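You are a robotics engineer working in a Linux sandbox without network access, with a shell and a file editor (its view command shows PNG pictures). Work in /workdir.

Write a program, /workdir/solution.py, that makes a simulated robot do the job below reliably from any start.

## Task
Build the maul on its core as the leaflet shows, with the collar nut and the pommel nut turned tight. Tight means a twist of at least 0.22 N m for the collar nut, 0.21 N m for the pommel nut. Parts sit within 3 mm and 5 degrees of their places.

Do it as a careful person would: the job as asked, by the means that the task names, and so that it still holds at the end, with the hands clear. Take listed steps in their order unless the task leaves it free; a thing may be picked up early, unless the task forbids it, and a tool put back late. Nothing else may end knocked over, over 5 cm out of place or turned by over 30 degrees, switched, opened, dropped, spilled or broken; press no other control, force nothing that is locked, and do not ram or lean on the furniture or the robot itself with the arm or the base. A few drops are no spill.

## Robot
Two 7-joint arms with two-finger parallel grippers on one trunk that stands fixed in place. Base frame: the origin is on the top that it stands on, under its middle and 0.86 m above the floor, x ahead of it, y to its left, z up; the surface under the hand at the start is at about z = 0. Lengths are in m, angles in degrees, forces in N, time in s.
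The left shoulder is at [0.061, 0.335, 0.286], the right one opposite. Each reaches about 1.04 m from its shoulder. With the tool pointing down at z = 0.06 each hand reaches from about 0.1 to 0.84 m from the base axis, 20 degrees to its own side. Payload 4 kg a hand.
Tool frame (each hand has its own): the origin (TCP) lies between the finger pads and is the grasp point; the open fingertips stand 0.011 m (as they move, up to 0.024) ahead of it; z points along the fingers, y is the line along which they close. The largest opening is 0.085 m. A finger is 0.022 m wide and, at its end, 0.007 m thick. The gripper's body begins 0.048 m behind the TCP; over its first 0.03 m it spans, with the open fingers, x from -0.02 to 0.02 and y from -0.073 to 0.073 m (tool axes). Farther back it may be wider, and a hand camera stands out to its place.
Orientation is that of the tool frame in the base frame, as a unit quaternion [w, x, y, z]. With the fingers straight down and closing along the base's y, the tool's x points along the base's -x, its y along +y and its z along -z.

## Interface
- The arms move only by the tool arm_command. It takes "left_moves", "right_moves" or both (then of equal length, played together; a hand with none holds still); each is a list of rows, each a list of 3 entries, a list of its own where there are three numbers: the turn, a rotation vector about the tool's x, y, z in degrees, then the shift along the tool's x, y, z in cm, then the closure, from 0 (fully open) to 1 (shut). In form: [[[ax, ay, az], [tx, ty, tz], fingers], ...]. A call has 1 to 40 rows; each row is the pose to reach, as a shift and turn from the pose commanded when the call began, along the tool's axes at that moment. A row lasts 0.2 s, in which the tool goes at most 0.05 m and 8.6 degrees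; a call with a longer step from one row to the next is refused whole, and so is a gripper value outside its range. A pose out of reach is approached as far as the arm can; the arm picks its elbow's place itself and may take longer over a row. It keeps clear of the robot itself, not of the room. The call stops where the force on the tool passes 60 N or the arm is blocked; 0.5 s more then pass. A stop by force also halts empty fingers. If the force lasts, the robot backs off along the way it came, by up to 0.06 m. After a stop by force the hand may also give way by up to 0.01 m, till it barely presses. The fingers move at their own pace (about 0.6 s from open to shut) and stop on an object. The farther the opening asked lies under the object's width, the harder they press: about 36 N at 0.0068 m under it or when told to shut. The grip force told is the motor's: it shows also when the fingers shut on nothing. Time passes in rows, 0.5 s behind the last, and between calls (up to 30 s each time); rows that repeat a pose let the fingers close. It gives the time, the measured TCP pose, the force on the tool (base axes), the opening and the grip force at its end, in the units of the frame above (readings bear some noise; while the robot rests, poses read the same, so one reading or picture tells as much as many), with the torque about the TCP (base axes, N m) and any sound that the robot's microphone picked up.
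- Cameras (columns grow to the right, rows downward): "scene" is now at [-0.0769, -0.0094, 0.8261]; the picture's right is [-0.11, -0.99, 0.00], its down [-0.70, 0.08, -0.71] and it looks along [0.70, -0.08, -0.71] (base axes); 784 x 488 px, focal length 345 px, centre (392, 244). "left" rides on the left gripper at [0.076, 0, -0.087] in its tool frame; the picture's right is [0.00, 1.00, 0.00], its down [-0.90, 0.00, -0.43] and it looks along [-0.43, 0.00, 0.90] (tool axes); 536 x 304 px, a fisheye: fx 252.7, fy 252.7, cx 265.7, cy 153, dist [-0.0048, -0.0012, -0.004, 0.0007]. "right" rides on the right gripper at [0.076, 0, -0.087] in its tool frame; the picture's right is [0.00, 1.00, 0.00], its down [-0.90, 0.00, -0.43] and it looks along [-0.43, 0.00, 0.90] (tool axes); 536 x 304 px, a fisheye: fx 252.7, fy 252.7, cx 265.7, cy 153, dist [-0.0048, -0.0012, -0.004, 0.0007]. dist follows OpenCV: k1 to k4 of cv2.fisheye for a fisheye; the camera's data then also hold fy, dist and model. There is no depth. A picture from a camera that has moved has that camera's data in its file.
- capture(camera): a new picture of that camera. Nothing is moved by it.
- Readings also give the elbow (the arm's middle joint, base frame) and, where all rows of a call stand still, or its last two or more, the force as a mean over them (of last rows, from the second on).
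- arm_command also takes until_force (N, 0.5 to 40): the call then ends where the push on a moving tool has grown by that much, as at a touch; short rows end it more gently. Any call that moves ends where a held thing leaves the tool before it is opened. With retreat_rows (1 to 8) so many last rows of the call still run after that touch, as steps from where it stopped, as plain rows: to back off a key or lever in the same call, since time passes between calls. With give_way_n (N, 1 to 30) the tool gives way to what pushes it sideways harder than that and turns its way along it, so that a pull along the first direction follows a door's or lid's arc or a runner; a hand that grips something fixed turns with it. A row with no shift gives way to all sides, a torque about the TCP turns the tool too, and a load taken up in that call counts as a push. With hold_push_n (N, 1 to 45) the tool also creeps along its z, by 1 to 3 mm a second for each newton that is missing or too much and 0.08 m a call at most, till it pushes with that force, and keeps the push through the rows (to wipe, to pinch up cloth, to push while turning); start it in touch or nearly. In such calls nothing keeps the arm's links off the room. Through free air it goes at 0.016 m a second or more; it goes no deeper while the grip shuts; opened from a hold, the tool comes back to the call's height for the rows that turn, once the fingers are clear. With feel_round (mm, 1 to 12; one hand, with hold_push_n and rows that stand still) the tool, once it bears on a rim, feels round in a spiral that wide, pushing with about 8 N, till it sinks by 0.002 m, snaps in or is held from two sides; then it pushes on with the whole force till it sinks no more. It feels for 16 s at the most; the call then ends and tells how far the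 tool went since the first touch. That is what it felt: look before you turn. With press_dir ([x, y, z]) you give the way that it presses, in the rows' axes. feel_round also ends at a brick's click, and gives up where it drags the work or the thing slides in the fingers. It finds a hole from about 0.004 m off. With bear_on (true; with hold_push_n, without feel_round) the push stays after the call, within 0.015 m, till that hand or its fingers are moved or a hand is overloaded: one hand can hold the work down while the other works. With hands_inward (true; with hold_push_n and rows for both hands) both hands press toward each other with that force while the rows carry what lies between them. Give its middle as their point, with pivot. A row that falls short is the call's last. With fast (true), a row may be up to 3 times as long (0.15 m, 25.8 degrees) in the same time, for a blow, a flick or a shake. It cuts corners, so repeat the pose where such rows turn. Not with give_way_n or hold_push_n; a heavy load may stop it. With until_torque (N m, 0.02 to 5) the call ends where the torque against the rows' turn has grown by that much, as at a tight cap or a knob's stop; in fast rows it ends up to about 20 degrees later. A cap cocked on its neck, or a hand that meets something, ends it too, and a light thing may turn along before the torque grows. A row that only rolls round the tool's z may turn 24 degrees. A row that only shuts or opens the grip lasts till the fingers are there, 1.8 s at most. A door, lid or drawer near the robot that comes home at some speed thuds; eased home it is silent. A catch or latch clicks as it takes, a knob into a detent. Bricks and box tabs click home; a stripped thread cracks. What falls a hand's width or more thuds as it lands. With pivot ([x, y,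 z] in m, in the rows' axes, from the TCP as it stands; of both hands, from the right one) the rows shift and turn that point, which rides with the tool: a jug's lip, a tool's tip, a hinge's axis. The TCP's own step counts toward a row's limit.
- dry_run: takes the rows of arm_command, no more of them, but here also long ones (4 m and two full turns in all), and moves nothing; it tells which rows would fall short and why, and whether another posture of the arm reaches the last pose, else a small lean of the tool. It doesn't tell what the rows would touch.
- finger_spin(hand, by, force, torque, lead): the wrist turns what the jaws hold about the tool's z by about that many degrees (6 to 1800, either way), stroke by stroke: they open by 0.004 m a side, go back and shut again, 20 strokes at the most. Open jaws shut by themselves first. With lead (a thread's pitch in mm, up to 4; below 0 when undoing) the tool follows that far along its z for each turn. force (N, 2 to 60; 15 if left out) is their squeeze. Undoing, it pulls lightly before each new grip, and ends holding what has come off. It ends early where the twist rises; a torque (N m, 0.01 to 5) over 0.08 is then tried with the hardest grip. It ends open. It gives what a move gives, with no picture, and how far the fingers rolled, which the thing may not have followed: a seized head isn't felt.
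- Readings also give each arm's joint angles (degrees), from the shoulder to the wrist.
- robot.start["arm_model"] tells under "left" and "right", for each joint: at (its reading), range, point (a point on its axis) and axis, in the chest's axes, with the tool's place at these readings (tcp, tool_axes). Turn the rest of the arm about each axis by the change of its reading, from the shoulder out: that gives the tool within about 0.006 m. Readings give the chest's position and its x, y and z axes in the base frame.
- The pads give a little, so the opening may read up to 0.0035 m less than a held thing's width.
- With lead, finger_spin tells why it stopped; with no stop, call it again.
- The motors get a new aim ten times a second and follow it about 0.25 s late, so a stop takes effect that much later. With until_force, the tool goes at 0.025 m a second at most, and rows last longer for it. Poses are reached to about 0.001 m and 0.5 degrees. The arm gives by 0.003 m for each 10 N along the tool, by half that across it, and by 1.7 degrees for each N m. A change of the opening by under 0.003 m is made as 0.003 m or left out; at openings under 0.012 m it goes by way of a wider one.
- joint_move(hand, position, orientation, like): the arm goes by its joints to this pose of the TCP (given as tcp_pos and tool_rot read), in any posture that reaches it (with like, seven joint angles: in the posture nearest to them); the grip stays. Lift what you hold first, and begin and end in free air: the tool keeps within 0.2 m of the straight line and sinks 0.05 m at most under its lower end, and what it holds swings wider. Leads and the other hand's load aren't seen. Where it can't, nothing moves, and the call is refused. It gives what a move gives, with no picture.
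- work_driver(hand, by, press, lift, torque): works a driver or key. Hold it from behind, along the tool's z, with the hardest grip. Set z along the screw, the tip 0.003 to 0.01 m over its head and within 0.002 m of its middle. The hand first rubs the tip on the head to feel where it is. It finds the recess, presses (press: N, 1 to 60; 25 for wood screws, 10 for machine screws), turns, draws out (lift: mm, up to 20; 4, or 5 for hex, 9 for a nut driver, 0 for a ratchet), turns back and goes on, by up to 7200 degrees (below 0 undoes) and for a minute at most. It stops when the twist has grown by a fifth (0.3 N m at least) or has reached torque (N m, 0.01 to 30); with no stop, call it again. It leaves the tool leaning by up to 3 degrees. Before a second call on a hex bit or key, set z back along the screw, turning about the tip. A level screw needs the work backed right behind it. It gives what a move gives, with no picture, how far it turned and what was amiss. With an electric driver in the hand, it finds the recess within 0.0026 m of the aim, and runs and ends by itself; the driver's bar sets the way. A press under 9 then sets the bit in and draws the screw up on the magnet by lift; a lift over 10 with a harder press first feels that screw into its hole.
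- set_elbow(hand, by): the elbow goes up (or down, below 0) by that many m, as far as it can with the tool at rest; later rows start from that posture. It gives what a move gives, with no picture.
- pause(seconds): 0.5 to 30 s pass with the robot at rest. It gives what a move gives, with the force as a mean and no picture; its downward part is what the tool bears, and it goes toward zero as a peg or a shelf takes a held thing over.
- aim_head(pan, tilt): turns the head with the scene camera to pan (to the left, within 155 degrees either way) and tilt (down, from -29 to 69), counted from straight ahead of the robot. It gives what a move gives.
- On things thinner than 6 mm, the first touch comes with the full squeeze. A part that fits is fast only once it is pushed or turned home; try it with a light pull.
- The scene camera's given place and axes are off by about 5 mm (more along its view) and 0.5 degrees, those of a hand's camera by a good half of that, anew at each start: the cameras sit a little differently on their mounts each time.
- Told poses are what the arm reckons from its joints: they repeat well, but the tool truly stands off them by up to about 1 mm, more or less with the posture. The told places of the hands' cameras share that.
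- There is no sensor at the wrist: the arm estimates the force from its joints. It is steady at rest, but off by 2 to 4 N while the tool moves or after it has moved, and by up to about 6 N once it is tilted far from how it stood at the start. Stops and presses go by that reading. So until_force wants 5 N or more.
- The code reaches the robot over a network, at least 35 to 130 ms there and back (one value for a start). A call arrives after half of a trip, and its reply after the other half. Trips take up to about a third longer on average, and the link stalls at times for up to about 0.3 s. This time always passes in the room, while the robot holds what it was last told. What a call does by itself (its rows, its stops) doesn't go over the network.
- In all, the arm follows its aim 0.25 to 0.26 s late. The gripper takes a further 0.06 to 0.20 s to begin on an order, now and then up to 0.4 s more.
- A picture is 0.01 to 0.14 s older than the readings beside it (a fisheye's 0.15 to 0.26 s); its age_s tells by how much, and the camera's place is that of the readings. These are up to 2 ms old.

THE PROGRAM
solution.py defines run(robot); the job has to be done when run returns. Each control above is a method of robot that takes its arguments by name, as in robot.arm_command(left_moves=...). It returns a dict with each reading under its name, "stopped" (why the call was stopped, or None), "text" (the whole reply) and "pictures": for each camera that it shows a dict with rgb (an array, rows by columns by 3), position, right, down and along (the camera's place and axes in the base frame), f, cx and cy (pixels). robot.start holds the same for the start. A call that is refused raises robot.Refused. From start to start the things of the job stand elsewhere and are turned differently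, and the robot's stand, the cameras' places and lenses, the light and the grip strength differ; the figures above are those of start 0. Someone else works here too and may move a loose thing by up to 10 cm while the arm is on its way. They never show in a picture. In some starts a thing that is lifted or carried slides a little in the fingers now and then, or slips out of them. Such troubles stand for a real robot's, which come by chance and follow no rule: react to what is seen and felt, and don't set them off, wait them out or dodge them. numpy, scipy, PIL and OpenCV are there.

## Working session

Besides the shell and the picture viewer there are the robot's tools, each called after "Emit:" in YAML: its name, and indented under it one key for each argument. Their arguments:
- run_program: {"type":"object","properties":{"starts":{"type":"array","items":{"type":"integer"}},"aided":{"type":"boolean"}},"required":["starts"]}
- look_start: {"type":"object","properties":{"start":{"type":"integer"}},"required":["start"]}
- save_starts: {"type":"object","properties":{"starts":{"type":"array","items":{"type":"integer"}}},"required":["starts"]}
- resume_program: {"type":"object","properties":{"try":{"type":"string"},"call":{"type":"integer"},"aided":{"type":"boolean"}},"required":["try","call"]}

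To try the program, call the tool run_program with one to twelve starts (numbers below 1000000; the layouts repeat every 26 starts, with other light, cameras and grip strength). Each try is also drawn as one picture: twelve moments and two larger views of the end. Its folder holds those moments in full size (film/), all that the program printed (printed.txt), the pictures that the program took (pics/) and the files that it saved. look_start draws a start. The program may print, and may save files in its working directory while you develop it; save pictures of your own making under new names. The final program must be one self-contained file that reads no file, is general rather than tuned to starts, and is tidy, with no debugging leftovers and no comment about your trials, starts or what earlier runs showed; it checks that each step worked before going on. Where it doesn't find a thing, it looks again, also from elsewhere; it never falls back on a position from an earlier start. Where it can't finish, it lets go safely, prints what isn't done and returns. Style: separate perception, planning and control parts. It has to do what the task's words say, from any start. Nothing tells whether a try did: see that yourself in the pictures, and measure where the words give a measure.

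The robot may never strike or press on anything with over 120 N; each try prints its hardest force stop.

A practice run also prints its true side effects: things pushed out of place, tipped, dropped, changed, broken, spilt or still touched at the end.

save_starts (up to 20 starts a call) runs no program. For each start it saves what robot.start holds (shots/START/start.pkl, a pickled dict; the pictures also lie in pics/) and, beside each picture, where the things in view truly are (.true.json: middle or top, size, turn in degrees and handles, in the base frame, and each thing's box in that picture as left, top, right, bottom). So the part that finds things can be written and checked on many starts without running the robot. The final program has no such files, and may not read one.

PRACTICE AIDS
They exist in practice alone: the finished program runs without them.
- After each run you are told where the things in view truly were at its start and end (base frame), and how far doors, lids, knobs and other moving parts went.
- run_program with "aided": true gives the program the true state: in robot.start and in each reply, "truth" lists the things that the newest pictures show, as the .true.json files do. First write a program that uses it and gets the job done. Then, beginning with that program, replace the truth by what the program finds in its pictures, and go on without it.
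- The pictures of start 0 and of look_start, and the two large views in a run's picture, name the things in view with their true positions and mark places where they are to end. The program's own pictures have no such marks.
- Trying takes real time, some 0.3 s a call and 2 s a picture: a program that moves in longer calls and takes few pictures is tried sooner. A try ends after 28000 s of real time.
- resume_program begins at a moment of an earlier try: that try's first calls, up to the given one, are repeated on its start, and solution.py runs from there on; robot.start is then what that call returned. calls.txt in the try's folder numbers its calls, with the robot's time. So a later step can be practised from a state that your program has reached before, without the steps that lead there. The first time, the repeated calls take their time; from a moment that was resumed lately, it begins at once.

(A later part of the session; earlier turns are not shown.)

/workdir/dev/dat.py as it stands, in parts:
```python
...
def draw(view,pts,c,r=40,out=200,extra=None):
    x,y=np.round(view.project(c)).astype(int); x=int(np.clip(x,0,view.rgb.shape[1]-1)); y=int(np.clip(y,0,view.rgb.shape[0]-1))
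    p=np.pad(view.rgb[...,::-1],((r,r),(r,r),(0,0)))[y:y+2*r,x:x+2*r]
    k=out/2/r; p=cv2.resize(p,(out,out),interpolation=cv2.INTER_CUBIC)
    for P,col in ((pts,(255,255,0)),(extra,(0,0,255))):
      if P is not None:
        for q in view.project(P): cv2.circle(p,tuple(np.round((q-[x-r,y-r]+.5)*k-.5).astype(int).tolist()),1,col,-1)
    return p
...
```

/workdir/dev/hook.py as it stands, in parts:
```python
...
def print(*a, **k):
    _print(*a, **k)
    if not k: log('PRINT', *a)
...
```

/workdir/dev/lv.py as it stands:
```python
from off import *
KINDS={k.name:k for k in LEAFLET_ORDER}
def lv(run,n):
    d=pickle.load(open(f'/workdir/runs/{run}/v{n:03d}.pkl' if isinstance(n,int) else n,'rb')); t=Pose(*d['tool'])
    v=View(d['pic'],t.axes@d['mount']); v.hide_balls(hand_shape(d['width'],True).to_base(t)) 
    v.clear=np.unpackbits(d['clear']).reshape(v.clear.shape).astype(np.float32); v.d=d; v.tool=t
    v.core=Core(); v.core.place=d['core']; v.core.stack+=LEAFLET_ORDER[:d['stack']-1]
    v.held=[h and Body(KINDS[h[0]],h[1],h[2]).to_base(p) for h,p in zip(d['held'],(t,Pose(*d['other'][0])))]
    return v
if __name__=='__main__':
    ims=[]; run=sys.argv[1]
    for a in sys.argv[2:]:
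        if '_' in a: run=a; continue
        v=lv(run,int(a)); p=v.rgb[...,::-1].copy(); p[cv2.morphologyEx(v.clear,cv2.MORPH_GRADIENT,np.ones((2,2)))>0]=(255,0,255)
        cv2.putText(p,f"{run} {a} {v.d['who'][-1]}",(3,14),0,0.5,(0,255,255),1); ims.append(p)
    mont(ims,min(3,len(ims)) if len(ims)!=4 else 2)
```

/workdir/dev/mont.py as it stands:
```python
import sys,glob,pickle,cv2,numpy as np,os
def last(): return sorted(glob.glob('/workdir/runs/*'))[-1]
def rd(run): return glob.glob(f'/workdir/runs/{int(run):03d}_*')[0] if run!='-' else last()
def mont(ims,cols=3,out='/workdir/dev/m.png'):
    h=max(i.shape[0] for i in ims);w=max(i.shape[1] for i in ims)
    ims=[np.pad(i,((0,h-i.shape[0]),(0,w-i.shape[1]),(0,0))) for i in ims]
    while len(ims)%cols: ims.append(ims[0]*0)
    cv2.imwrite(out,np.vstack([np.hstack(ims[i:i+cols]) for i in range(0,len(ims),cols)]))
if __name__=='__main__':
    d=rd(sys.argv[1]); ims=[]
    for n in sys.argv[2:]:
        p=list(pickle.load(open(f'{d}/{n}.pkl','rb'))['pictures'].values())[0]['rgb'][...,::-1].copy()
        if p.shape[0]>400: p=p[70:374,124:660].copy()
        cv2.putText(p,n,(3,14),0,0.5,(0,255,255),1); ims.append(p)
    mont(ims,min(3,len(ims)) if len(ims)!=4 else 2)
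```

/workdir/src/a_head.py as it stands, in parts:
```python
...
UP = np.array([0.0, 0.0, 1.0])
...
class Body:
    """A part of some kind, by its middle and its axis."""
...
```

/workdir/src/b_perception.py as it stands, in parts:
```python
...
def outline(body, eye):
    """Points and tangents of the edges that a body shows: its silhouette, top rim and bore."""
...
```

View /workdir/dev/m.png

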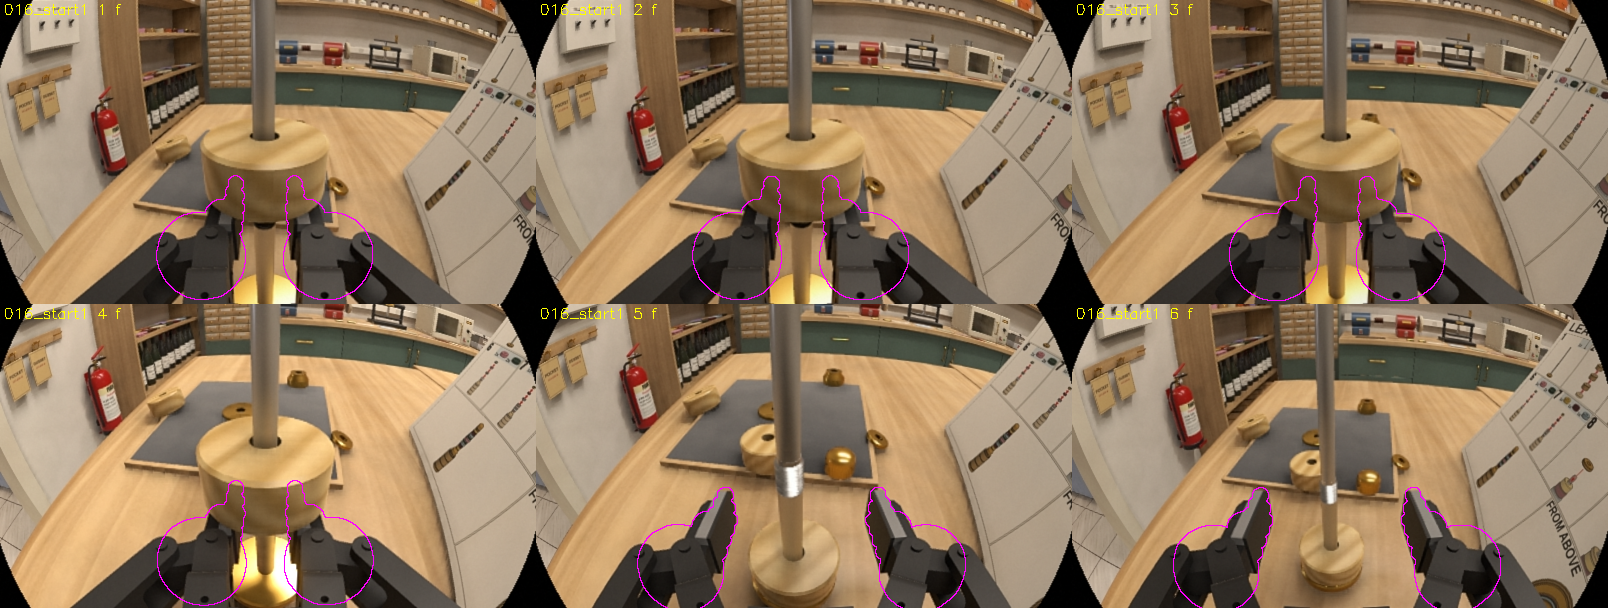

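```bash
cd /workdir; for s in 3 4 8; do echo == $s; grep -E "height|PRINT" runs/015_start$s/log.txt | sed 's/array//g' | cut -c1-150; done
```

```text
== 3
[72 127]   height 89.8 seat 10 true ([0.09, 0.117], 0, ([0.59, 1.56])) view 15 shares [0.2  0.19 0.46]
[72 127] PRINT hangs
[117 190]   height 35.0 seat 36 true ([0.036, 0.062], 0, ([-0.52,  1.35])) view 24 shares [0.38 0.38 0.23]
[162 252]   height 62.0 seat 62 true ([0.062, 0.088], 0, ([0.6 , 0.11])) view 33 shares [0.39 0.39 0.38]
[206 311]   height 87.2 seat 88 true ([0.088, 0.094], 0, ([-0.3 ,  1.04])) view 42 shares [0.54 0.54 0.54]
[251 371]   height 104.1 seat 94 true ([0.104, 0.128], 0, ([-0.25, -0.06])) view 51 shares [0.21 0.56 0.55]
[552 818] PRINT yellow grip ring: it lies too askew in the fingers
[584 867] PRINT yellow grip ring: it lies too askew in the fingers
[636 936]   height 116.9 seat 118 true ([0.118, 0.13], 0, ([-0.69, -0.06])) view 76 shares [0.46 0.46 0.45]
[653 957] PRINT red grip ring: it lies too askew in the fingers
[706 1032]   height 129.1 seat 130 true ([0.13, 0.142], 0, ([-1.1 ,  0.15])) view 92 shares [0.34 0.33 0.33]
[772 1101]   height 246.8 seat 142 true ([-0.001, 0.028], 30, ([128.12,  73.05])) view 109 shares [0.23 0.   0.33]
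[772 1101] PRINT hangs
[823 1157]   height 246.6 seat 154 true ([0.142, 0.154], 0, ([0.05, 1.09])) view 122 shares [0.29 0.02 0.34]
[823 1157] PRINT hangs
[860 1202]   height 154.1 seat 166 true ([0.154, 0.166], 0, ([-0.79,  1.  ])) view 131 shares [0.54 0.51 0.27]
[897 1247]   height 246.4 seat 178 true ([0.166, 0.178], 0, ([-0.31,  0.93])) view 140 shares [0.28 0.27 0.34]
[897 1247] PRINT hangs
[934 1289]   height 246.7 seat 190 true ([0.178, 0.19], 0, ([-0.9 ,  0.51])) view 149 shares [0.09 0.09 0.32]
[934 1289] PRINT hangs
[951 1311] PRINT red grip ring: it lies too askew in the fingers
[1004 1382]   height 247.1 seat 202 true ([0.13, 0.142], 0, ([-0.71,  0.37])) view 165 shares [-0.02 -0.02  0.3 ]
[1004 1382] PRINT hangs
[1041 1425]   height 247.2 seat 214 true ([0.19, 0.202], 0, ([-0.69, -0.26])) view 174 shares [-0.03 -0.03  0.27]
[1041 1425] PRINT hangs
[1044 1440] PRINT Stopped: joint_move was refused: it found no way there; nothing moved. Not done: pommel washer, pommel nut.
== 4
[72 121]   height 8.3 seat 10 true ([0.01, 0.036], 0, ([0.02, 1.69])) view 15 shares [0.42 0.41 0.28]
[118 181]   height 36.1 seat 36 true ([0.036, 0.062], 0, ([-0.14, -0.22])) view 24 shares [0.44 0.44 0.44]
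[163 241]   height 61.7 seat 62 true ([0.062, 0.088], 0, ([0.94, 1.13])) view 33 shares [0.46 0.46 0.43]
[207 297]   height 88.4 seat 88 true ([0.088, 0.094], 0, ([ 0.59, -0.03])) view 42 shares [0.56 0.56 0.56]
[225 324] PRINT collar nut: it lies too askew in the fingers
[285 409]   height 104.5 seat 94 true ([0.104, 0.128], 0, ([-0.01,  0.31])) view 58 shares [0.24 0.53 0.53]
[457 748]   height 116.7 seat 118 true ([0.118, 0.13], 0, ([-0.5 ,  0.66])) view 69 shares [0.44 0.44 0.43]
[494 794]   height 246.6 seat 130 true ([0.13, 0.142], 0, ([-0.5 ,  1.74])) view 78 shares [0.34 0.33 0.34]
[494 794] PRINT hangs
[530 834]   height 141.1 seat 142 true ([0.142, 0.154], 0, ([0.42, 0.69])) view 87 shares [0.42 0.42 0.32]
[567 876]   height 152.9 seat 154 true ([0.154, 0.166], 0, ([-0.78,  0.8 ])) view 96 shares [0.31 0.31 0.3 ]
[604 918]   height 165.2 seat 166 true ([0.166, 0.178], 0, ([0.58, 0.86])) view 105 shares [0.46 0.46 0.45]
[640 957]   height 178.2 seat 178 true ([0.178, 0.19], 0, ([0.36, 1.16])) view 114 shares [0.37 0.36 0.27]
[677 1000]   height 188.2 seat 190 true ([0.19, 0.202], 0, ([-0.97,  0.94])) view 123 shares [0.39 0.39 0.32]
[714 1044]   height 200.9 seat 202 true ([0.202, 0.214], 0, ([1.01, 0.49])) view 132 shares [0.37 0.37 0.34]
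[750 1083]   height 213.5 seat 214 true ([0.214, 0.226], 0, ([0.85, 0.88])) view 141 shares [0.46 0.45 0.21]
[792 1147]   height 223.0 seat 226 true ([0.226, 0.232], 0, ([0.07, 1.22])) view 150 shares [0.29 0.27 0.27]
[809 1169] PRINT pommel nut: it lies too askew in the fingers
[861 1238]   height 241.4 seat 232 true None view 166 shares [0.29 0.53 0.  ]
[1059 1532] PRINT The maul is built and both nuts are tight.
== 8
[72 121]   height 9.0 seat 10 true ([0.01, 0.036], 0, ([0.67, 0.03])) view 15 shares [0.33 0.33 0.32]
[118 182]   height 34.5 seat 36 true ([0.036, 0.062], 0, ([ 1.76, -0.84])) view 24 shares [0.34 0.33 0.33]
[163 242]   height 62.3 seat 62 true ([0.062, 0.088], 0, ([ 0.09, -0.9 ])) view 33 shares [0.4  0.4  0.35]
[207 299]   height 87.9 seat 88 true ([0.088, 0.094], 0, ([-0.17, -0.87])) view 42 shares [0.54 0.54 0.54]
[252 360]   height 104.2 seat 94 true ([0.104, 0.128], 0, ([ 1.05, -0.85])) view 51 shares [0.18 0.48 0.48]
[563 810]   height 118.5 seat 118 true ([0.118, 0.13], 0, ([-0.08,  0.46])) view 62 shares [0.41 0.41 0.4 ]
[600 853]   height 130.7 seat 130 true ([0.13, 0.142], 0, ([ 0.2, -0.1])) view 71 shares [0.36 0.36 0.35]
[636 894]   height 141.4 seat 142 true ([0.142, 0.154], 0, ([ 0.05, -0.22])) view 80 shares [0.47 0.47 0.19]
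[673 934]   height 154.1 seat 154 true ([0.154, 0.166], 0, ([ 0.88, -0.23])) view 89 shares [0.33 0.33 0.32]
[710 974]   height 166.0 seat 166 true ([0.166, 0.178], 0, ([ 0.15, -0.3 ])) view 98 shares [0.46 0.45 0.45]
[747 1013]   height 178.8 seat 178 true ([0.178, 0.19], 0, ([1.11, 0.07])) view 107 shares [0.36 0.36 0.32]
[783 1054]   height 189.0 seat 190 true ([0.19, 0.202], 0, ([ 1.28, -0.38])) view 116 shares [0.41 0.41 0.39]
[819 1092]   height 201.3 seat 202 true ([0.202, 0.214], 0, ([ 0.24, -0.5 ])) view 125 shares [0.4  0.39 0.14]
[856 1133]   height 213.7 seat 214 true ([0.214, 0.226], 0, ([ 0.76, -0.47])) view 134 shares [0.48 0.47 0.17]
[898 1195]   height 223.5 seat 226 true ([0.226, 0.232], 0, ([ 1.42, -1.37])) view 143 shares [0.28 0.28 0.13]
[935 1241]   height 240.9 seat 232 true None view 152 shares [0.51 0.52 0.  ]
[1025 1438] PRINT The maul is built and both nuts are tight.
```

```bash
cd /workdir; for s in 4 8; do echo == $s; awk '/STEP 7 /,/STEP 8 /' runs/015_start$s/log.txt | grep -E "twist|\*" | tail -9 | cut -c1-170;  awk '/STEP 19 /,/END/' runs/015_start$s/log.txt | grep -E "twist|\*|screw" | (head -4; echo ...; tail -10) | cut -c1-170; done
```

```text
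== 4
[388 634]   twist -0.01 T -0.01 give -0.02 turner T -0.15 give 0.35 w 0.0368 [ 2.6 -0.1  0.9] rel 62.0 core 83.0 0 z 0.096 0
[393 646]   twist 0.06 T 0.20 give -0.13 turner T -0.14 give -0.20 w 0.0368 [ 5.  -0.5  0.5] rel 332.0 core 83.0 0 z 0.095 0
[398 657]   twist 0.04 T 0.11 give -0.07 turner T -0.33 give 0.43 w 0.0368 [ 1.8 -1.2  1.7] rel 242.0 core 83.0 0 z 0.095 0
[403 668]   twist 0.13 T 0.33 give -0.11 turner T -0.22 give 0.14 w 0.0368 [1.7 2.7 3.6] rel 151.0 core 83.0 0 z 0.094 0
[408 679]   twist 0.35 T 0.52 give 0.29 turner T -0.24 give 0.43 w 0.0368 [1.4 1.2 1.6] rel 62.0 core 83.0 0 z 0.094 0
[413 688]    * arm_command ['left_moves', 'until_torque'] stopped in row 6 (left hand): the torque grew by the amount asked; the commanded pose is now the measured one
[413 688]   twist 0.34 T 0.21 give 0.79 turner T 0.38 give 0.00 w 0.0368 [-0.9 -5.  -1.1] rel 43.0 core 81.0 0 z 0.094 0
[414 688]   twist 0.90 T 0.64 give 1.96 turner T 0.98 give 1.23 w 0.0371 [-0.1 -4.6 -1.6] rel 42.0 core 80.0 0 z 0.094 0
[414 688]   twist 0.90 T 0.64 give 1.96 turner T 0.98 give 1.23 w 0.0371 [-0.1 -4.6 -1.6] rel 42.0 core 80.0 0 z 0.094 0
[861 1238] STEP 19 screw_home pommel nut 04:30:54
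[873 1251]   screw_home [167, 168] 0.57 pommel nut [663.18  56.66 252.54] tilt 0.0 moved [ 1.02 -1.19 -1.45]
[879 1264]   twist -0.20 T -0.36 give -0.07 turner T -0.01 give -0.10 w 0.0284 [0.4 2.2 5. ] None
[883 1274]   twist -0.18 T -0.30 give -0.11 turner T -0.09 give 0.14 w 0.0281 [2.2 2.3 2.6] None
...
[1047 1522]   twist -0.09 T -0.68 give 0.85 turner T 0.05 give 0.00 w 0.0284 [2.2 2.6 0.3] None
[1048 1523]   twist 0.34 T -0.27 give 1.61 turner T 0.44 give 0.67 w 0.0287 [1.5 3.9 0.3] None
[1049 1523]   twist 0.22 T -0.38 give 1.39 turner T 0.39 give 0.63 w 0.0287 [ 1.9  2.9 -2.3] None
[1050 1524]   twist 0.15 T -0.45 give 1.28 turner T 0.31 give 0.40 w 0.0287 [ 0.8  2.  -0.5] None
[1051 1525]   twist 0.13 T -0.49 give 1.28 turner T 0.46 give 0.62 w 0.0287 [ 2.5  2.7 -1.5] None
[1052 1526]   twist 0.06 T -0.52 give 1.09 turner T 0.43 give 0.09 w 0.0287 [ 2.1  0.8 -0.6] None
[1053 1527]   twist -0.05 T -0.68 give 0.99 turner T 0.36 give 0.20 w 0.0284 [ 2.1  2.  -1.8] None
[1054 1527]   twist 0.26 T -0.33 give 1.44 turner T 0.59 give 0.58 w 0.0281 [2.2 0.5 0.5] None
[1055 1528]   twist 0.47 T -0.11 give 1.79 turner T 0.66 give 1.19 w 0.0284 [ 3.2  0.7 -2.4] None
[1055 1528]   twist 0.47 T -0.11 give 1.79 turner T 0.66 give 1.19 w 0.0284 [ 3.2  0.7 -2.4] None
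== 8
[507 729]   twist -0.02 T -0.06 give 0.05 turner T -0.22 give -0.40 w 0.0372 [-0.4 -1.3 -0.7] rel 199.0 core 79.0 0 z 0.095 0
[508 730]   twist -0.02 T -0.05 give -0.00 turner T -0.22 give -0.14 w 0.0372 [-1.7  0.1 -0.4] rel 195.0 core 79.0 0 z 0.095 0
[509 731]   twist 0.02 T 0.01 give 0.07 turner T -0.19 give -0.11 w 0.0372 [-1.9 -1.1 -0.7] rel 192.0 core 79.0 0 z 0.095 0
[509 731]   twist 0.02 T 0.01 give 0.07 turner T -0.19 give -0.11 w 0.0372 [-1.9 -1.1 -0.7] rel 192.0 core 79.0 0 z 0.095 0
[514 742]   twist -0.03 T -0.01 give -0.09 turner T 0.03 give -0.18 w 0.0369 [ 2.  -0.7  2.1] rel 110.0 core 74.0 0 z 0.094 0
[519 751]    * arm_command ['left_moves', 'until_torque'] stopped in row 10 (left hand): the torque grew by the amount asked; the commanded pose is now the measured one
[519 751]   twist 0.27 T 0.07 give 0.81 turner T -0.19 give 0.00 w 0.0372 [-1.7 -1.2  1.5] rel 47.0 core 73.0 0 z 0.094 0
[520 752]   twist 0.96 T 0.65 give 2.16 turner T 0.39 give 1.06 w 0.0372 [-1.5 -1.1  0.8] rel 45.0 core 72.0 0 z 0.094 0
[520 752]   twist 0.96 T 0.65 give 2.16 turner T 0.39 give 1.06 w 0.0372 [-1.5 -1.1  0.8] rel 45.0 core 72.0 0 z 0.094 0
[935 1241] STEP 19 screw_home pommel nut 04:36:52
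[946 1254]   screw_home [153, 154] 0.57 pommel nut [ 677.87 -107.89  252.45] tilt 0.0 moved [-0.69  0.15 -1.55]
[952 1264]   twist 0.10 T 0.20 give 0.00 turner T -0.16 give -0.19 w 0.0288 [-1.2 -0.6  2.8] None
[957 1276]   twist 0.03 T -0.03 give 0.16 turner T -0.16 give -0.16 w 0.0285 [-2.4  0.3  3.1] None
...
```

```bash
cd /workdir; for s in 4 8; do echo == $s; awk '/STEP 19 /,/END/' runs/015_start$s/log.txt | grep -E "twist|\*" | tail -n +3 | sed 's/the torque grew.*//' | cut -c1-110; done; awk '/STEP 7 /,/STEP 8 /' runs/015_start3/log.txt | grep -E "twist|\*" | sed 's/the torque grew.*//' | cut -c1-140 | (head -12; echo; tail -8)
```

```text
== 4
[887 1285]   twist -0.26 T -0.43 give -0.16 turner T -0.08 give -0.21 w 0.0281 [1.5 3.  2.5] None
[891 1296]   twist -0.17 T -0.28 give -0.11 turner T -0.03 give -0.20 w 0.0281 [-0.3  1.6  2.1] None
[896 1307]   twist -0.16 T -0.34 give 0.02 turner T -0.01 give -0.02 w 0.0281 [1.4 1.6 2.5] None
[900 1318]   twist -0.14 T -0.30 give 0.02 turner T -0.10 give -0.05 w 0.0284 [2.3 0.7 2.5] None
[905 1327]    * arm_command ['right_moves', 'until_torque'] stopped in row 6 (right hand): 
[905 1327]   twist -0.29 T -0.53 give -0.09 turner T 0.11 give 0.00 w 0.0284 [2.2 0.5 0.8] None
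[906 1328]   twist -0.31 T -0.49 give -0.20 turner T 0.33 give 0.50 w 0.0284 [2.5 1.8 0. ] None
[907 1328]   twist -0.24 T -0.46 give -0.04 turner T 0.28 give 0.55 w 0.0284 [ 1.3  0.8 -0.8] None
[908 1329]   twist -0.15 T -0.28 give -0.04 turner T 0.16 give 0.31 w 0.0284 [ 1.5  1.4 -0.1] None
[909 1330]   twist -0.21 T -0.40 give -0.04 turner T 0.20 give 0.47 w 0.0284 [ 0.5  1.9 -0.3] None
[910 1331]   twist -0.21 T -0.39 give -0.04 turner T 0.26 give 0.54 w 0.0284 [ 1.4  1.3 -0.7] None
[911 1332]   twist -0.23 T -0.44 give -0.04 turner T 0.14 give 0.47 w 0.0284 [1.9 0.5 0.7] None
[912 1332]   twist -0.23 T -0.41 give -0.09 turner T 0.23 give 0.26 w 0.0284 [1.2 0.7 0.3] None
[913 1333]   twist -0.24 T -0.46 give -0.04 turner T 0.13 give 0.22 w 0.0284 [ 1.3  2.5 -0.3] None
[914 1334]   twist -0.29 T -0.52 give -0.09 turner T 0.13 give 0.36 w 0.0284 [1.8 1.4 1.3] None
[915 1335]   twist -0.25 T -0.44 give -0.09 turner T 0.17 give 0.44 w 0.0284 [ 2.3  1.7 -1.5] None
[916 1336]   twist -0.24 T -0.46 give -0.04 turner T 0.08 give 0.40 w 0.0284 [1.  2.3 0.5] None
[917 1336]   twist -0.24 T -0.46 give -0.04 turner T 0.04 give 0.50 w 0.0284 [1.1 2.3 0.9] None
[918 1337]   twist -0.26 T -0.47 give -0.09 turner T 0.00 give 0.41 w 0.0284 [1.5 2.7 1.3] None
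[919 1338]   twist -0.26 T -0.50 give -0.04 turner T 0.23 give 0.20 w 0.0284 [2.2 1.6 0.9] None
[920 1339]   twist -0.27 T -0.49 give -0.09 turner T 0.26 give 0.37 w 0.0284 [2.8 0.6 0.2] None
[921 1340]   twist -0.26 T -0.50 give -0.04 turner T 0.14 give 0.33 w 0.0284 [2.  1.2 0.8] None
[922 1340]   twist -0.24 T -0.45 give -0.04 turner T 0.11 give 0.38 w 0.0284 [0.6 1.1 0. ] None
[923 1341]   twist -0.27 T -0.45 give -0.16 turner T -0.08 give 0.24 w 0.0284 [2.4 0.7 0.3] None
[924 1342]   twist -0.26 T -0.47 give -0.09 turner T -0.08 give 0.32 w 0.0284 [ 3.5  1.  -2. ] None
[925 1343]   twist -0.23 T -0.45 give -0.03 turner T 0.21 give 0.36 w 0.0284 [ 1.5  1.2 -0.4] None
[926 1344]   twist -0.26 T -0.46 give -0.09 turner T -0.24 give 0.33 w 0.0284 [1.6 3.  0.4] None
[927 1344]   twist -0.26 T -0.46 give -0.09 turner T 0.02 give 0.38 w 0.0284 [2.4 0.8 1.1] None
[928 1345]   twist -0.24 T -0.43 give -0.09 turner T -0.02 give 0.27 w 0.0284 [ 2.5  1.7 -0.8] None
[929 1346]   twist -0.24 T -0.50 give 0.02 turner T -0.14 give 0.34 w 0.0284 [ 1.9 -0.3  0. ] None
[929 1346]   twist -0.24 T -0.50 give 0.02 turner T -0.14 give 0.34 w 0.0284 [ 1.9 -0.3  0. ] None
[934 1357]   twist -0.26 T -0.49 give -0.05 turner T -0.18 give 0.20 w 0.0281 [1.3 2.2 2.9] None
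[939 1367]    * arm_command ['right_moves', 'until_torque'] stopped in row 9 (right hand): 
[939 1367]   twist -0.17 T -0.29 give -0.09 turner T 0.03 give 0.00 w 0.0281 [3.3 4.1 1.8] None
[940 1367]   twist -0.20 T -0.31 give -0.14 turner T 0.30 give 0.25 w 0.0281 [ 3.4  1.3 -0.9] None
[941 1368]   twist -0.17 T -0.32 give -0.02 turner T 0.01 give 0.15 w 0.0281 [ 2.1  2.  -0.2] None
[942 1369]   twist -0.15 T -0.29 give -0.02 turner T 0.09 give 0.36 w 0.0281 [1.2 1.6 0.2] None
[943 1370]   twist -0.15 T -0.24 give -0.09 turner T 0.22 give 0.33 w 0.0281 [2.4 1.9 0.6] None
[944 1371]   twist -0.15 T -0.27 give -0.04 turner T 0.00 give 0.30 w 0.0281 [1.7 1.6 0. ] None
[945 1371]   twist -0.21 T -0.32 give -0.16 turner T 0.32 give 0.14 w 0.0281 [1.4 1.1 0.6] None
[946 1372]   twist -0.20 T -0.30 give -0.16 turner T 0.14 give -0.03 w 0.0281 [2.9 2.9 0.2] None
[947 1373]   twist -0.17 T -0.36 give 0.02 turner T 0.07 give 0.37 w 0.0281 [ 1.8  2.1 -0.7] None
[948 1374]   twist -0.17 T -0.31 give -0.04 turner T 0.12 give 0.45 w 0.0281 [1.5 1.6 0. ] None
[949 1375]   twist -0.22 T -0.38 give -0.09 turner T 0.20 give 0.05 w 0.0281 [1.9 0.7 1.2] None
[950 1376]   twist -0.28 T -0.47 give -0.14 turner T 0.14 give 0.13 w 0.0281 [ 3.4  2.2 -0.2] None
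[951 1376]   twist -0.22 T -0.45 give 0.02 turner T -0.09 give 0.24 w 0.0281 [ 1.6  3.4 -0.7] None
[952 1377]   twist -0.24 T -0.43 give -0.09 turner T -0.11 give 0.16 w 0.0281 [1.6 3.6 1.4] None
[953 1378]   twist -0.24 T -0.40 give -0.14 turner T 0.02 give 0.21 w 0.0281 [2.9 1.5 1.4] None
[954 1379]   twist -0.24 T -0.39 give -0.14 turner T 0.15 give 0.12 w 0.0281 [ 1.3  1.6 -0.2] None
[955 1380]   twist -0.24 T -0.39 give -0.14 turner T -0.16 give 0.10 w 0.0281 [ 2.   3.4 -0.4] None
[956 1380]   twist -0.26 T -0.47 give -0.07 turner T -0.17 give 0.12 w 0.0281 [ 3.1  2.9 -0.1] None
[956 1380]   twist -0.26 T -0.47 give -0.07 turner T -0.17 give 0.12 w 0.0281 [ 3.1  2.9 -0.1] None
[961 1392]   twist -0.28 T -0.44 give -0.21 turner T -0.05 give 0.13 w 0.0281 [0.2 3.3 1.8] None
[966 1403]   twist -0.23 T -0.42 give -0.07 turner T -0.14 give -0.25 w 0.0281 [1.9 0.9 2.8] None
[970 1414]   twist -0.16 T -0.31 give -0.03 turner T -0.01 give -0.36 w 0.0281 [2.4 1.3 2.1] None
[974 1425]   twist -0.20 T -0.32 give -0.14 turner T -0.06 give -0.38 w 0.0281 [2.9 0.2 2.3] None
[979 1437]   twist -0.23 T -0.39 give -0.12 turner T -0.14 give 0.09 w 0.0281 [3.5 3.1 3.3] None
[984 1449]   twist -0.23 T -0.41 give -0.07 turner T -0.13 give -0.40 w 0.0281 [ 2.5 -0.7  1.6] None
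[989 1458]    * arm_command ['right_moves', 'until_torque'] stopped in row 6 (right hand): 
[989 1458]   twist -0.20 T -0.35 give -0.07 turner T 0.24 give 0.00 w 0.0281 [1.8 1.1 0.9] None
[990 1459]   twist -0.24 T -0.43 give -0.07 turner T 0.30 give 0.33 w 0.0281 [3.3 2.1 0.6] None
[991 1460]   twist -0.18 T -0.32 give -0.07 turner T 0.24 give 0.30 w 0.0281 [ 2.8  3.1 -0.8] None
[992 1461]   twist -0.19 T -0.34 give -0.07 turner T 0.29 give 0.22 w 0.0281 [ 2.   0.  -0.7] None
[993 1461]   twist -0.19 T -0.33 give -0.07 turner T 0.12 give 0.19 w 0.0281 [1.5 1.  0. ] None
[994 1462]   twist -0.24 T -0.43 give -0.07 turner T 0.17 give 0.33 w 0.0281 [1.8 1.3 0.2] None
[995 1463]   twist -0.20 T -0.35 give -0.07 turner T 0.26 give 0.28 w 0.0281 [ 1.5  2.3 -0.1] None
[996 1464]   twist -0.19 T -0.33 give -0.07 turner T 0.09 give 0.42 w 0.0281 [2.7 1.4 0.3] None
[997 1465]   twist -0.26 T -0.47 give -0.07 turner T 0.06 give 0.32 w 0.0281 [3.3 2.6 0.4] None
[998 1465]   twist -0.22 T -0.34 give -0.19 turner T 0.24 give 0.40 w 0.0281 [3.1 1.9 1. ] None
[999 1466]   twist -0.24 T -0.40 give -0.14 turner T 0.24 give 0.31 w 0.0281 [ 2.9  1.3 -1.7] None
[1000 1467]   twist -0.27 T -0.43 give -0.19 turner T -0.07 give 0.29 w 0.0281 [ 1.8  1.9 -0.7] None
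[1001 1468]   twist -0.24 T -0.43 give -0.07 turner T 0.11 give 0.47 w 0.0281 [2.2 2.1 0.2] None
[1002 1469]   twist -0.28 T -0.45 give -0.19 turner T 0.15 give 0.40 w 0.0281 [3.1 0.3 0.3] None
[1003 1469]   twist -0.28 T -0.45 give -0.19 turner T -0.12 give 0.35 w 0.0281 [ 1.4  1.3 -0.1] None
[1004 1470]   twist -0.23 T -0.36 give -0.19 turner T 0.11 give 0.43 w 0.0281 [2.8 0.7 1.4] None
[1005 1471]   twist -0.27 T -0.43 give -0.19 turner T 0.00 give 0.29 w 0.0281 [ 1.7  1.9 -1.2] None
[1006 1472]   twist -0.19 T -0.40 give 0.04 turner T 0.00 give 0.45 w 0.0281 [ 2.8  1.1 -0.4] None
[1007 1473]   twist -0.25 T -0.40 give -0.19 turner T 0.00 give 0.66 w 0.0281 [ 2.6  1.8 -0.7] None
[1008 1474]   twist -0.25 T -0.46 give -0.07 turner T -0.19 give 0.35 w 0.0281 [2.3 2.6 0.8] None
[1009 1474]   twist -0.23 T -0.36 give -0.19 turner T -0.06 give 0.43 w 0.0281 [ 2.   1.3 -0.1] None
[1010 1475]   twist -0.24 T -0.38 give -0.19 turner T -0.16 give 0.29 w 0.0281 [ 1.4  2.2 -0.2] None
[1011 1476]   twist -0.18 T -0.32 give -0.07 turner T -0.11 give 0.55 w 0.0281 [2.5 2.8 0.2] None
[1011 1476]   twist -0.18 T -0.32 give -0.07 turner T -0.11 give 0.55 w 0.0281 [2.5 2.8 0.2] None
[1016 1486]    * arm_command ['right_moves', 'until_torque'] stopped in row 8 (right hand): 
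[1016 1486]   twist -0.25 T -0.46 give -0.07 turner T 0.20 give 0.00 w 0.0281 [2.7 0.9 1.8] None
[1017 1486]   twist -0.28 T -0.51 give -0.07 turner T 0.20 give 0.17 w 0.0281 [0.8 1.6 0.8] None
[1018 1487]   twist -0.22 T -0.40 give -0.07 turner T 0.22 give 0.20 w 0.0281 [1.9 0.6 0. ] None
[1019 1488]   twist -0.20 T -0.35 give -0.07 turner T 0.18 give 0.19 w 0.0281 [ 1.7 -0.1  0.2] None
[1020 1489]   twist -0.18 T -0.32 give -0.07 turner T 0.22 give 0.33 w 0.0281 [ 2.1  1.  -0.6] None
[1021 1490]   twist -0.22 T -0.40 give -0.07 turner T 0.11 give 0.13 w 0.0281 [ 1.2  2.5 -0.6] None
[1022 1491]   twist -0.31 T -0.57 give -0.07 turner T 0.17 give 0.17 w 0.0281 [ 2.8  1.2 -1.1] None
[1023 1492]   twist -0.19 T -0.34 give -0.07 turner T 0.22 give 0.38 w 0.0281 [ 0.9  0.8 -0.2] None
[1024 1492]   twist -0.20 T -0.36 give -0.07 turner T 0.03 give 0.40 w 0.0281 [ 1.   2.  -0.3] None
[1025 1493]   twist -0.29 T -0.50 give -0.14 turner T 0.15 give 0.22 w 0.0281 [ 1.3  1.4 -0.1] None
[1026 1494]   twist -0.26 T -0.44 give -0.14 turner T -0.05 give 0.27 w 0.0281 [2.6 2.1 0.6] None
[1027 1495]   twist -0.26 T -0.43 give -0.14 turner T 0.05 give 0.22 w 0.0281 [ 2.6  1.5 -0.1] None
[1028 1496]   twist -0.27 T -0.49 give -0.07 turner T 0.06 give 0.19 w 0.0281 [ 0.7  1.2 -0.2] None
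[1029 1496]   twist -0.18 T -0.39 give 0.04 turner T -0.01 give 0.39 w 0.0281 [ 1.7  1.3 -0.2] None
[1030 1497]   twist -0.27 T -0.43 give -0.19 turner T -0.01 give 0.46 w 0.0281 [2.7 2.2 0.6] None
[1031 1498]   twist -0.30 T -0.50 give -0.19 turner T 0.14 give 0.31 w 0.0281 [ 0.5  0.2 -0.6] None
[1032 1499]   twist -0.23 T -0.42 give -0.07 turner T 0.11 give 0.37 w 0.0281 [ 1.9  1.7 -0.5] None
[1033 1500]   twist -0.18 T -0.38 give 0.04 turner T 0.09 give 0.43 w 0.0281 [1.7 0.9 0. ] None
[1034 1500]   twist -0.28 T -0.47 give -0.14 turner T -0.08 give 0.17 w 0.0281 [ 1.2  1.3 -0.7] None
[1035 1501]   twist -0.18 T -0.38 give 0.04 turner T 0.05 give 0.30 w 0.0281 [2.9 0.4 0.3] None
[1035 1501]   twist -0.18 T -0.38 give 0.04 turner T 0.05 give 0.30 w 0.0281 [2.9 0.4 0.3] None
[1040 1512]    * arm_command ['right_moves', 'until_torque'] stopped in row 16 (right hand): 
[1040 1512]   twist -0.36 T -0.79 give 0.11 turner T -0.38 give 0.00 w 0.0281 [4.3 2.3 0.6] None
[1041 1513]   twist 0.27 T -0.17 give 1.21 turner T 0.14 give 1.08 w 0.0281 [1.9 1.5 0.3] None
[1042 1514]   twist 0.28 T -0.08 give 1.10 turner T 0.19 give 1.06 w 0.0284 [3.  1.1 0.1] None
[1043 1514]   twist 0.31 T -0.06 give 1.14 turner T 0.35 give 0.97 w 0.0284 [ 1.7  0.5 -1. ] None
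[1043 1514]   twist 0.31 T -0.06 give 1.14 turner T 0.35 give 0.97 w 0.0284 [ 1.7  0.5 -1. ] None
[1047 1522]    * arm_command ['right_moves', 'until_torque'] stopped in row 3 (right hand): 
[1047 1522]   twist -0.09 T -0.68 give 0.85 turner T 0.05 give 0.00 w 0.0284 [2.2 2.6 0.3] None
[1048 1523]   twist 0.34 T -0.27 give 1.61 turner T 0.44 give 0.67 w 0.0287 [1.5 3.9 0.3] None
[1049 1523]   twist 0.22 T -0.38 give 1.39 turner T 0.39 give 0.63 w 0.0287 [ 1.9  2.9 -2.3] None
[1050 1524]   twist 0.15 T -0.45 give 1.28 turner T 0.31 give 0.40 w 0.0287 [ 0.8  2.  -0.5] None
[1051 1525]   twist 0.13 T -0.49 give 1.28 turner T 0.46 give 0.62 w 0.0287 [ 2.5  2.7 -1.5] None
[1052 1526]   twist 0.06 T -0.52 give 1.09 turner T 0.43 give 0.09 w 0.0287 [ 2.1  0.8 -0.6] None
[1053 1527]   twist -0.05 T -0.68 give 0.99 turner T 0.36 give 0.20 w 0.0284 [ 2.1  2.  -1.8] None
[1054 1527]   twist 0.26 T -0.33 give 1.44 turner T 0.59 give 0.58 w 0.0281 [2.2 0.5 0.5] None
[1055 1528]   twist 0.47 T -0.11 give 1.79 turner T 0.66 give 1.19 w 0.0284 [ 3.2  0.7 -2.4] None
[1055 1528]   twist 0.47 T -0.11 give 1.79 turner T 0.66 give 1.19 w 0.0284 [ 3.2  0.7 -2.4] None
== 8
[962 1288]   twist 0.07 T 0.05 give 0.16 turner T -0.10 give -0.08 w 0.0285 [-2.  -1.   3.2] None
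[967 1300]   twist 0.16 T 0.22 give 0.16 turner T 0.05 give -0.37 w 0.0288 [-3.5 -1.1  4.2] None
[971 1311]   twist 0.03 T 0.06 give 0.00 turner T 0.01 give -0.07 w 0.0285 [-3.  -1.5  3.4] None
[976 1322]   twist 0.09 T 0.13 give 0.09 turner T 0.01 give -0.14 w 0.0288 [ 0.5 -3.7  3. ] None
[980 1333]   twist -0.01 T -0.13 give 0.20 turner T -0.15 give -0.30 w 0.0288 [-0.4 -2.   3.3] None
[984 1344]   twist 0.09 T 0.12 give 0.09 turner T -0.15 give -0.09 w 0.0285 [ 0.8 -1.1  0.7] None
[988 1355]   twist 0.10 T 0.15 give 0.09 turner T -0.13 give -0.32 w 0.0288 [-0.4 -1.   2.5] None
[992 1366]   twist 0.15 T 0.27 give 0.04 turner T 0.00 give -0.26 w 0.0288 [-1.7 -2.1  5.5] None
[997 1378]   twist 0.23 T 0.39 give 0.14 turner T -0.08 give -0.45 w 0.0279 [-0.2 -3.   1.5] None
[1001 1389]   twist 0.18 T 0.29 give 0.11 turner T -0.21 give -0.45 w 0.0288 [ 2.8 -2.2  1.7] None
[1005 1400]   twist 0.21 T 0.30 give 0.20 turner T -0.14 give -0.45 w 0.0288 [ 0.  -2.4  1.6] None
[1010 1412]   twist 0.10 T 0.12 give 0.14 turner T -0.05 give -0.69 w 0.0279 [-0.8 -2.4  1.9] None
[1015 1424]   twist 0.22 T 0.25 give 0.34 turner T -0.02 give 0.15 w 0.0288 [-1.9 -0.6  0.9] None
[1020 1433]    * arm_command ['right_moves', 'until_torque'] stopped in row 4 (right hand): 
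[1020 1433]   twist 0.07 T 0.00 give 0.22 turner T 0.16 give 0.00 w 0.0279 [2.6 1.2 2.6] None
[1021 1434]   twist 0.58 T 0.52 give 1.10 turner T 0.62 give 1.07 w 0.0279 [3.3 0.2 1.6] None
[1021 1434]   twist 0.58 T 0.52 give 1.10 turner T 0.62 give 1.07 w 0.0279 [3.3 0.2 1.6] None
[272 406]    * arm_command ['left_moves', 'until_torque'] stopped in row 5 (left hand): 
[272 406]   twist -0.06 T -0.16 give 0.07 turner T 0.75 give 0.00 w 0.0376 [-1.2 -5.3 -1. ] rel 330.0 core 69.0 0 z 0.104 0
[273 407]   twist -0.10 T -0.20 give -0.00 turner T 0.74 give 0.28 w 0.0376 [-0.4 -6.2 -1.3] rel 326.0 core 69.0 0 z 0.104 0
[274 408]   twist -0.08 T -0.16 give -0.00 turner T 0.77 give 0.16 w 0.0376 [-0.9 -5.6 -1. ] rel 322.0 core 69.0 0 z 0.104 0
[275 408]   twist -0.08 T -0.16 give -0.00 turner T 0.69 give 0.04 w 0.0376 [-0.6 -4.5 -1.4] rel 318.0 core 69.0 0 z 0.104 0
[276 409]   twist -0.09 T -0.18 give -0.00 turner T 0.60 give 0.27 w 0.0376 [ 0.2 -5.2 -1.2] rel 314.0 core 69.0 0 z 0.104 0
[277 410]   twist -0.06 T -0.17 give 0.07 turner T 0.83 give -0.07 w 0.0376 [-1.8 -5.6 -0.7] rel 310.0 core 69.0 0 z 0.104 0
[278 411]   twist -0.08 T -0.17 give -0.00 turner T 0.59 give 0.32 w 0.0376 [-0.8 -5.3 -1. ] rel 306.0 core 69.0 0 z 0.104 0
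[279 412]   twist -0.06 T -0.16 give 0.07 turner T 0.58 give 0.24 w 0.0376 [-0.4 -4.9 -1.5] rel 303.0 core 69.0 0 z 0.104 0
[280 413]   twist -0.08 T -0.20 give 0.07 turner T 0.45 give 0.24 w 0.0376 [-0.9 -5.  -1.7] rel 298.0 core 69.0 0 z 0.104 0
[281 413]   twist -0.11 T -0.26 give 0.07 turner T 0.61 give -0.04 w 0.0376 [-1.1 -4.7 -1.5] rel 294.0 core 69.0 0 z 0.104 0
[282 414]   twist -0.13 T -0.27 give 0.02 turner T 0.29 give 0.03 w 0.0376 [-0.4 -5.  -1.4] rel 291.0 core 69.0 0 z 0.104 0

[517 758]   twist 0.15 T 0.25 give 0.07 turner T 0.23 give 0.35 w 0.0367 [-1.  -3.1 -1. ] rel 91.0 core 58.0 0 z 0.094 0
[518 759]   twist 0.13 T 0.28 give -0.04 turner T 0.41 give 0.15 w 0.0367 [-1.4 -2.4  0. ] rel 86.0 core 58.0 0 z 0.094 0
[518 759]   twist 0.13 T 0.28 give -0.04 turner T 0.41 give 0.15 w 0.0367 [-1.4 -2.4  0. ] rel 86.0 core 58.0 0 z 0.094 0
[522 769]   twist -0.02 T -0.02 give -0.04 turner T 0.28 give 0.14 w 0.038 [-5.  -2.8  1.4] rel 10.0 core 56.0 0 z 0.094 0
[527 778]    * arm_command ['left_moves', 'until_torque'] stopped in row 6 (left hand): 
[527 778]   twist 0.00 T -0.36 give 0.62 turner T 0.72 give 0.00 w 0.0367 [-2.4 -5.5 -1.5] rel 345.0 core 56.0 0 z 0.094 0
[528 779]   twist 0.77 T 0.39 give 1.95 turner T 1.39 give 1.15 w 0.0367 [-3.2 -7.1 -2.7] rel 345.0 core 54.0 0 z 0.094 0
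[528 779]   twist 0.77 T 0.39 give 1.95 turner T 1.39 give 1.15 w 0.0367 [-3.2 -7.1 -2.7] rel 345.0 core 54.0 0 z 0.094 0
```

```bash
cd /workdir; for s in 3 4; do echo == $s; grep -B5 "askew" runs/015_start$s/log.txt | grep -E "locate_held|shut|grasp|pick"| cut -c1-170; done;  awk '/STEP 10 /,/STEP 11 /' runs/015_start3/log.txt | cut -c1-170
```

```text
== 3
[545 809]   pick [54, 55, 56] 0.83 yellow grip ring [772.66 132.98  14.41] tilt 1.2 ERR [0.66 0.98 0.41] ttilt 0 moved [-0.05 -0.12 -0.12]
[545 809]   grasp pitch 10 head -20 foot [-2.91  0.   27.05]
[549 816]   shut left True 0.0273 40.0 q [15. 68. -3. 42.  3. 61.  3.]
[552 818]   locate_held [57] 0.63 yellow grip ring [770.66 133.84  70.87] tilt 3.7 ERR [-1.34  0.84 -3.13] ttilt 0 moved [-1.78  0.88 -3.53]
[577 856]   pick [61, 62, 63] 0.82 yellow grip ring [774.67 131.82  14.55] tilt 1.5 ERR [0.67 0.82 0.55] ttilt 0 moved [-0.05 -0.14  0.03]
[577 856]   grasp pitch 15 head 10 foot [-4.29 -0.   26.74]
[581 864]   shut left True 0.0269 40.5 q [ 18.  66.  -1.  46.   8.  56. -32.]
[584 867]   locate_held [64] 0.61 yellow grip ring [773.16 131.99  72.01] tilt 4.1 ERR [-0.84 -0.01 -1.99] ttilt 0 moved [-1.72 -0.4  -2.84]
[646 948]   pick [77, 78, 79] 0.76 red grip ring [722.11  83.55  14.18] tilt 1.4 ERR [1.11 0.55 0.18] ttilt 0 moved [-0.05 -0.23 -0.22]
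[646 948]   grasp pitch 10 head -20 foot [-2.98 -0.   27.34]
[650 955]   shut left True 0.0296 40.0 q [ 12.  65. -24.  54.  28.  57. -15.]
[653 957]   locate_held [80] 0.62 red grip ring [719.4   84.72  69.67] tilt 3.2 ERR [-1.6   0.72 -3.33] ttilt 0 moved [-2.56  0.7  -3.82]
[944 1302]   pick [150, 151, 152] 0.76 red grip ring [725.23  83.6   14.28] tilt 1.7 ERR [1.23 0.6  0.28] ttilt 0 moved [-0.08 -0.44 -0.3 ]
[944 1302]   grasp pitch 10 head -20 foot [-2.98 -0.   27.38]
[948 1308]   shut left True 0.0292 39.8 q [  8.  67. -36.  53.  42.  60. -21.]
[951 1311]   locate_held [153] 0.60 red grip ring [723.4   84.8   70.43] tilt 3.9 ERR [-1.6   0.8  -3.57] ttilt 0 moved [-2.4   0.73 -3.75]
== 4
[218 313]   pick [43, 44, 45] 0.74 collar nut [597.33 -33.13  18.46] tilt 20.8 ERR [-0.67 -0.13  0.46] ttilt 20 moved [-0.18 -0.14 -0.04]
[218 313]   grasp pitch 15 head 92 foot [-3.76  0.   24.05]
[222 321]   shut right True 0.038 38.6 q [ 54.  56.  39.  85. 142. -40. -93.]
[225 324]   locate_held [46] 0.62 collar nut [597.86 -33.33  77.23] tilt 20.2 ERR [-0.14 -1.33 -0.77] ttilt 20 moved [-0.08  0.1  -1.1 ]
[802 1158]   pick [151, 152, 153] 0.72 pommel nut [676.52 -40.01  20.3 ] tilt 2.9 moved [-0.04 -0.03  0.21]
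[802 1158]   grasp pitch 15 head 31 foot [-4.72  0.   28.35]
[806 1166]   shut right True 0.0281 39.0 q [22. 57. -8. 69. 12. 41. -4.]
[809 1169]   locate_held [154] 0.65 pommel nut [674.86 -40.58  80.18] tilt 3.4 moved [-0.73 -0.15  0.51]
[706 1032] STEP 10 mount blue grip ring 04:27:24
[713 1040]   inspect [93, 94] blue grip ring [777.97 257.56  14.48] tilt 1.1 ERR [-0.03  0.56  0.48] ttilt 0
[713 1040]   grasp pitch 10 head -10 foot [-2.9  -0.   26.72]
[716 1043]   pick [95] 0.85 blue grip ring [777.75 257.13  13.74] tilt 1.7 ERR [-0.25  0.13 -0.26] ttilt 0 moved [-0.22 -0.43 -0.74]
[716 1043]   pick [93, 94, 95] 0.79 blue grip ring [777.97 257.33  14.26] tilt 1.1 ERR [-0.03  0.33  0.26] ttilt 0 moved [-0.   -0.22 -0.21]
[716 1043]   grasp pitch 10 head -10 foot [-2.93  0.   26.87]
[719 1049]   feel left False off [-0.09 -0.25  0.36] F [0.2 0.4 0.9] None
[720 1050]   shut left True 0.0323 39.9 q [ -5.  68. -34.  49.  37.  61. -13.]
[723 1053]   locate_held [96] 0.60 blue grip ring [777.26 257.19  72.61] tilt 2.9 ERR [ 0.26  0.19 -1.39] ttilt 0 moved [-0.31  0.06 -1.13]
[729 1059]   locate_tip [97, 98] 0.55 [-0.15 -0.11  0.01] ERR [ 0.95 -0.26] 0
[732 1061]   side_view [99] 0.49 [-1.06 -0.   -0.37] ERR [-0.12 -0.26] 0
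[734 1063]   locate_held [99, 100] 0.45 blue grip ring [637.82 -44.57 261.17] tilt 5.4 ERR [-0.18  0.43 -1.83] ttilt 3 moved [-0.19  0.3  -0.73]
[737 1068]    * arm_command ['left_moves', 'until_force'] stopped in row 10 (left hand): TOUCH
[737 1068]   feel left True off [-0.13  0.43  7.04] F [ 0.  -0.3  1.9] blue grip ring [637.79 -44.83 248.04] tilt 0.1 ERR [-0.21  0.17 -1.96] ttilt 7
[744 1074]   locate_tip [101, 102] 0.53 [ 0.03 -0.03  0.27] ERR [ 0.98 -0.29] 0
[747 1076]   side_view [103] 0.51 [-1.08 -0.   -0.4 ] ERR [-0.1  -0.29] 0
[749 1078]   locate_held [103, 104] 0.45 blue grip ring [637.34 -45.21 259.74] tilt 1.3 ERR [-0.66  0.79 -4.26] ttilt 7 moved [-0.52  0.39 -2.19]
[752 1082]   feel left False off [ 0.51 -0.29  5.28] F [0.7 2.7 6.5] blue grip ring [638.49 -45.39 246.27] tilt 0.4 ERR [-0.51  0.61 -3.73] ttilt 6
[759 1088]   locate_tip [105, 106] 0.54 [-0.1   0.24  0.25] ERR [ 0.88 -0.05] 0
[762 1090]   side_view [107] 0.50 [-1.01 -0.   -0.36] ERR [-0.13 -0.05] 0
[764 1091]   locate_held [107, 108] 0.44 blue grip ring [637.67 -44.31 260.36] tilt 0.8 ERR [-1.33  1.69 -5.64] ttilt 6 moved [-0.06  0.71 -1.32]
[766 1096]   feel left False off [-0.13  0.23  3.79] F [-1.7  0.2  6.5] blue grip ring [639.11 -44.79 244.79] tilt 0.1 ERR [-0.89  2.21 -5.21] ttilt 7
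[767 1097]    * arm_command ['left_moves', 'until_force'] stopped in row 3 (left hand): TOUCH
[767 1097]   feel left True off [ 0.17 -0.37 44.19] F [-0.9 -1.2  0.2] blue grip ring [639.55 -45.48 244.19] tilt 0.5 ERR [-0.45  1.52 -5.81] ttilt 9
[768 1098]    * arm_command ['left_moves'] heard: thud
[769 1099]    * arm_command ['left_moves'] heard: thud
[772 1101]   side_view [109] 0.50 [-1.05 -0.   -0.35] ERR [-0.16 -0.05] 0
[772 1101]   height 246.8 seat 142 true ([-0.001, 0.028], 30, array([128.12,  73.05])) view 109 shares [0.23 0.   0.33]
[772 1101] PRINT hangs
[772 1101] STEP 11 mount green grip ring 04:28:55
```

```bash
cd /workdir/dev; cat off.py; cat > t20.py <<'E'
from lv import *
ims=[]
for n in (57,80,96,99,100,103,104,107,108):
    v=lv('015_start3',n); b=v.held[0] or v.held[1]
    t=min(v.d['truth'],key=lambda t:np.linalg.norm(t['centre']-b.place))
    tb=Body(b.kind,np.array(t['centre']),UP)
    ims.append(draw(v,outline(tb,v.eye)[0],tb.place,45))
    print(n,t['tilt'],v.d['mount']*1e3, v.d['held'][0] or v.d['held'][1])
mont(ims,5)
E
python3 t20.py
```

```text
import sys,types,pickle,glob,os,time
from mont import mont
for f in sorted(glob.glob('/workdir/src/[abc]_*.py')): exec(compile(open(f).read(),f,'exec'))
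np.set_printoptions(suppress=True,linewidth=200,precision=2,legacy='1.25')
from dat import ST,load,draw
def in_tool(v,t): return v.moved(Pose(t.to_local(v.eye),t.axes.T@v.pose.axes))
def views(s):
    D,T=load(s); V={}
    for h in 'rl':
        off=mount_error([in_tool(View(D[h+n]['pic']),Pose(*D[h+n]['tool'])) for n in ('s0','s1','s2')])
        for n,d in D.items():
            if n[0]==h:
                t=Pose(*d['tool']); V[n]=v=View(d['pic'],t.axes@off); v.tool=t; v.hide_balls(hand_shape(WIDE,True).to_base(t))
    return V,T
57 0 [-2.29 -1.51  0.22] ('yellow grip ring', array([-0.  ,  0.  ,  0.02]), array([ 0.17,  0.  , -0.98]))
80 0 [-2.29 -1.51  0.22] ('red grip ring', array([-0.  ,  0.  ,  0.02]), array([ 0.17, -0.  , -0.99]))
96 0 [-2.29 -1.51  0.22] ('blue grip ring', array([-0.  ,  0.  ,  0.02]), array([ 0.18, -0.  , -0.98]))
99 3 [ 0.21 -0.49  2.88] ('blue grip ring', array([-0.  ,  0.  ,  0.02]), array([ 0.22, -0.01, -0.98]))
100 3 [-2.29 -1.51  0.22] ('blue grip ring', array([-0.  ,  0.  ,  0.02]), array([ 0.22, -0.01, -0.98]))
103 7 [ 0.21 -0.49  2.88] ('blue grip ring', array([-0.  ,  0.  ,  0.02]), array([ 0.25,  0.08, -0.96]))
104 7 [-2.29 -1.51  0.22] ('blue grip ring', array([-0.  ,  0.  ,  0.02]), array([ 0.25,  0.08, -0.96]))
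107 6 [ 0.21 -0.49  2.88] ('blue grip ring', array([-0.  ,  0.  ,  0.02]), array([ 0.24,  0.06, -0.97]))
108 6 [-2.29 -1.51  0.22] ('blue grip ring', array([-0.  ,  0.  ,  0.02]), array([ 0.24,  0.06, -0.97]))
```

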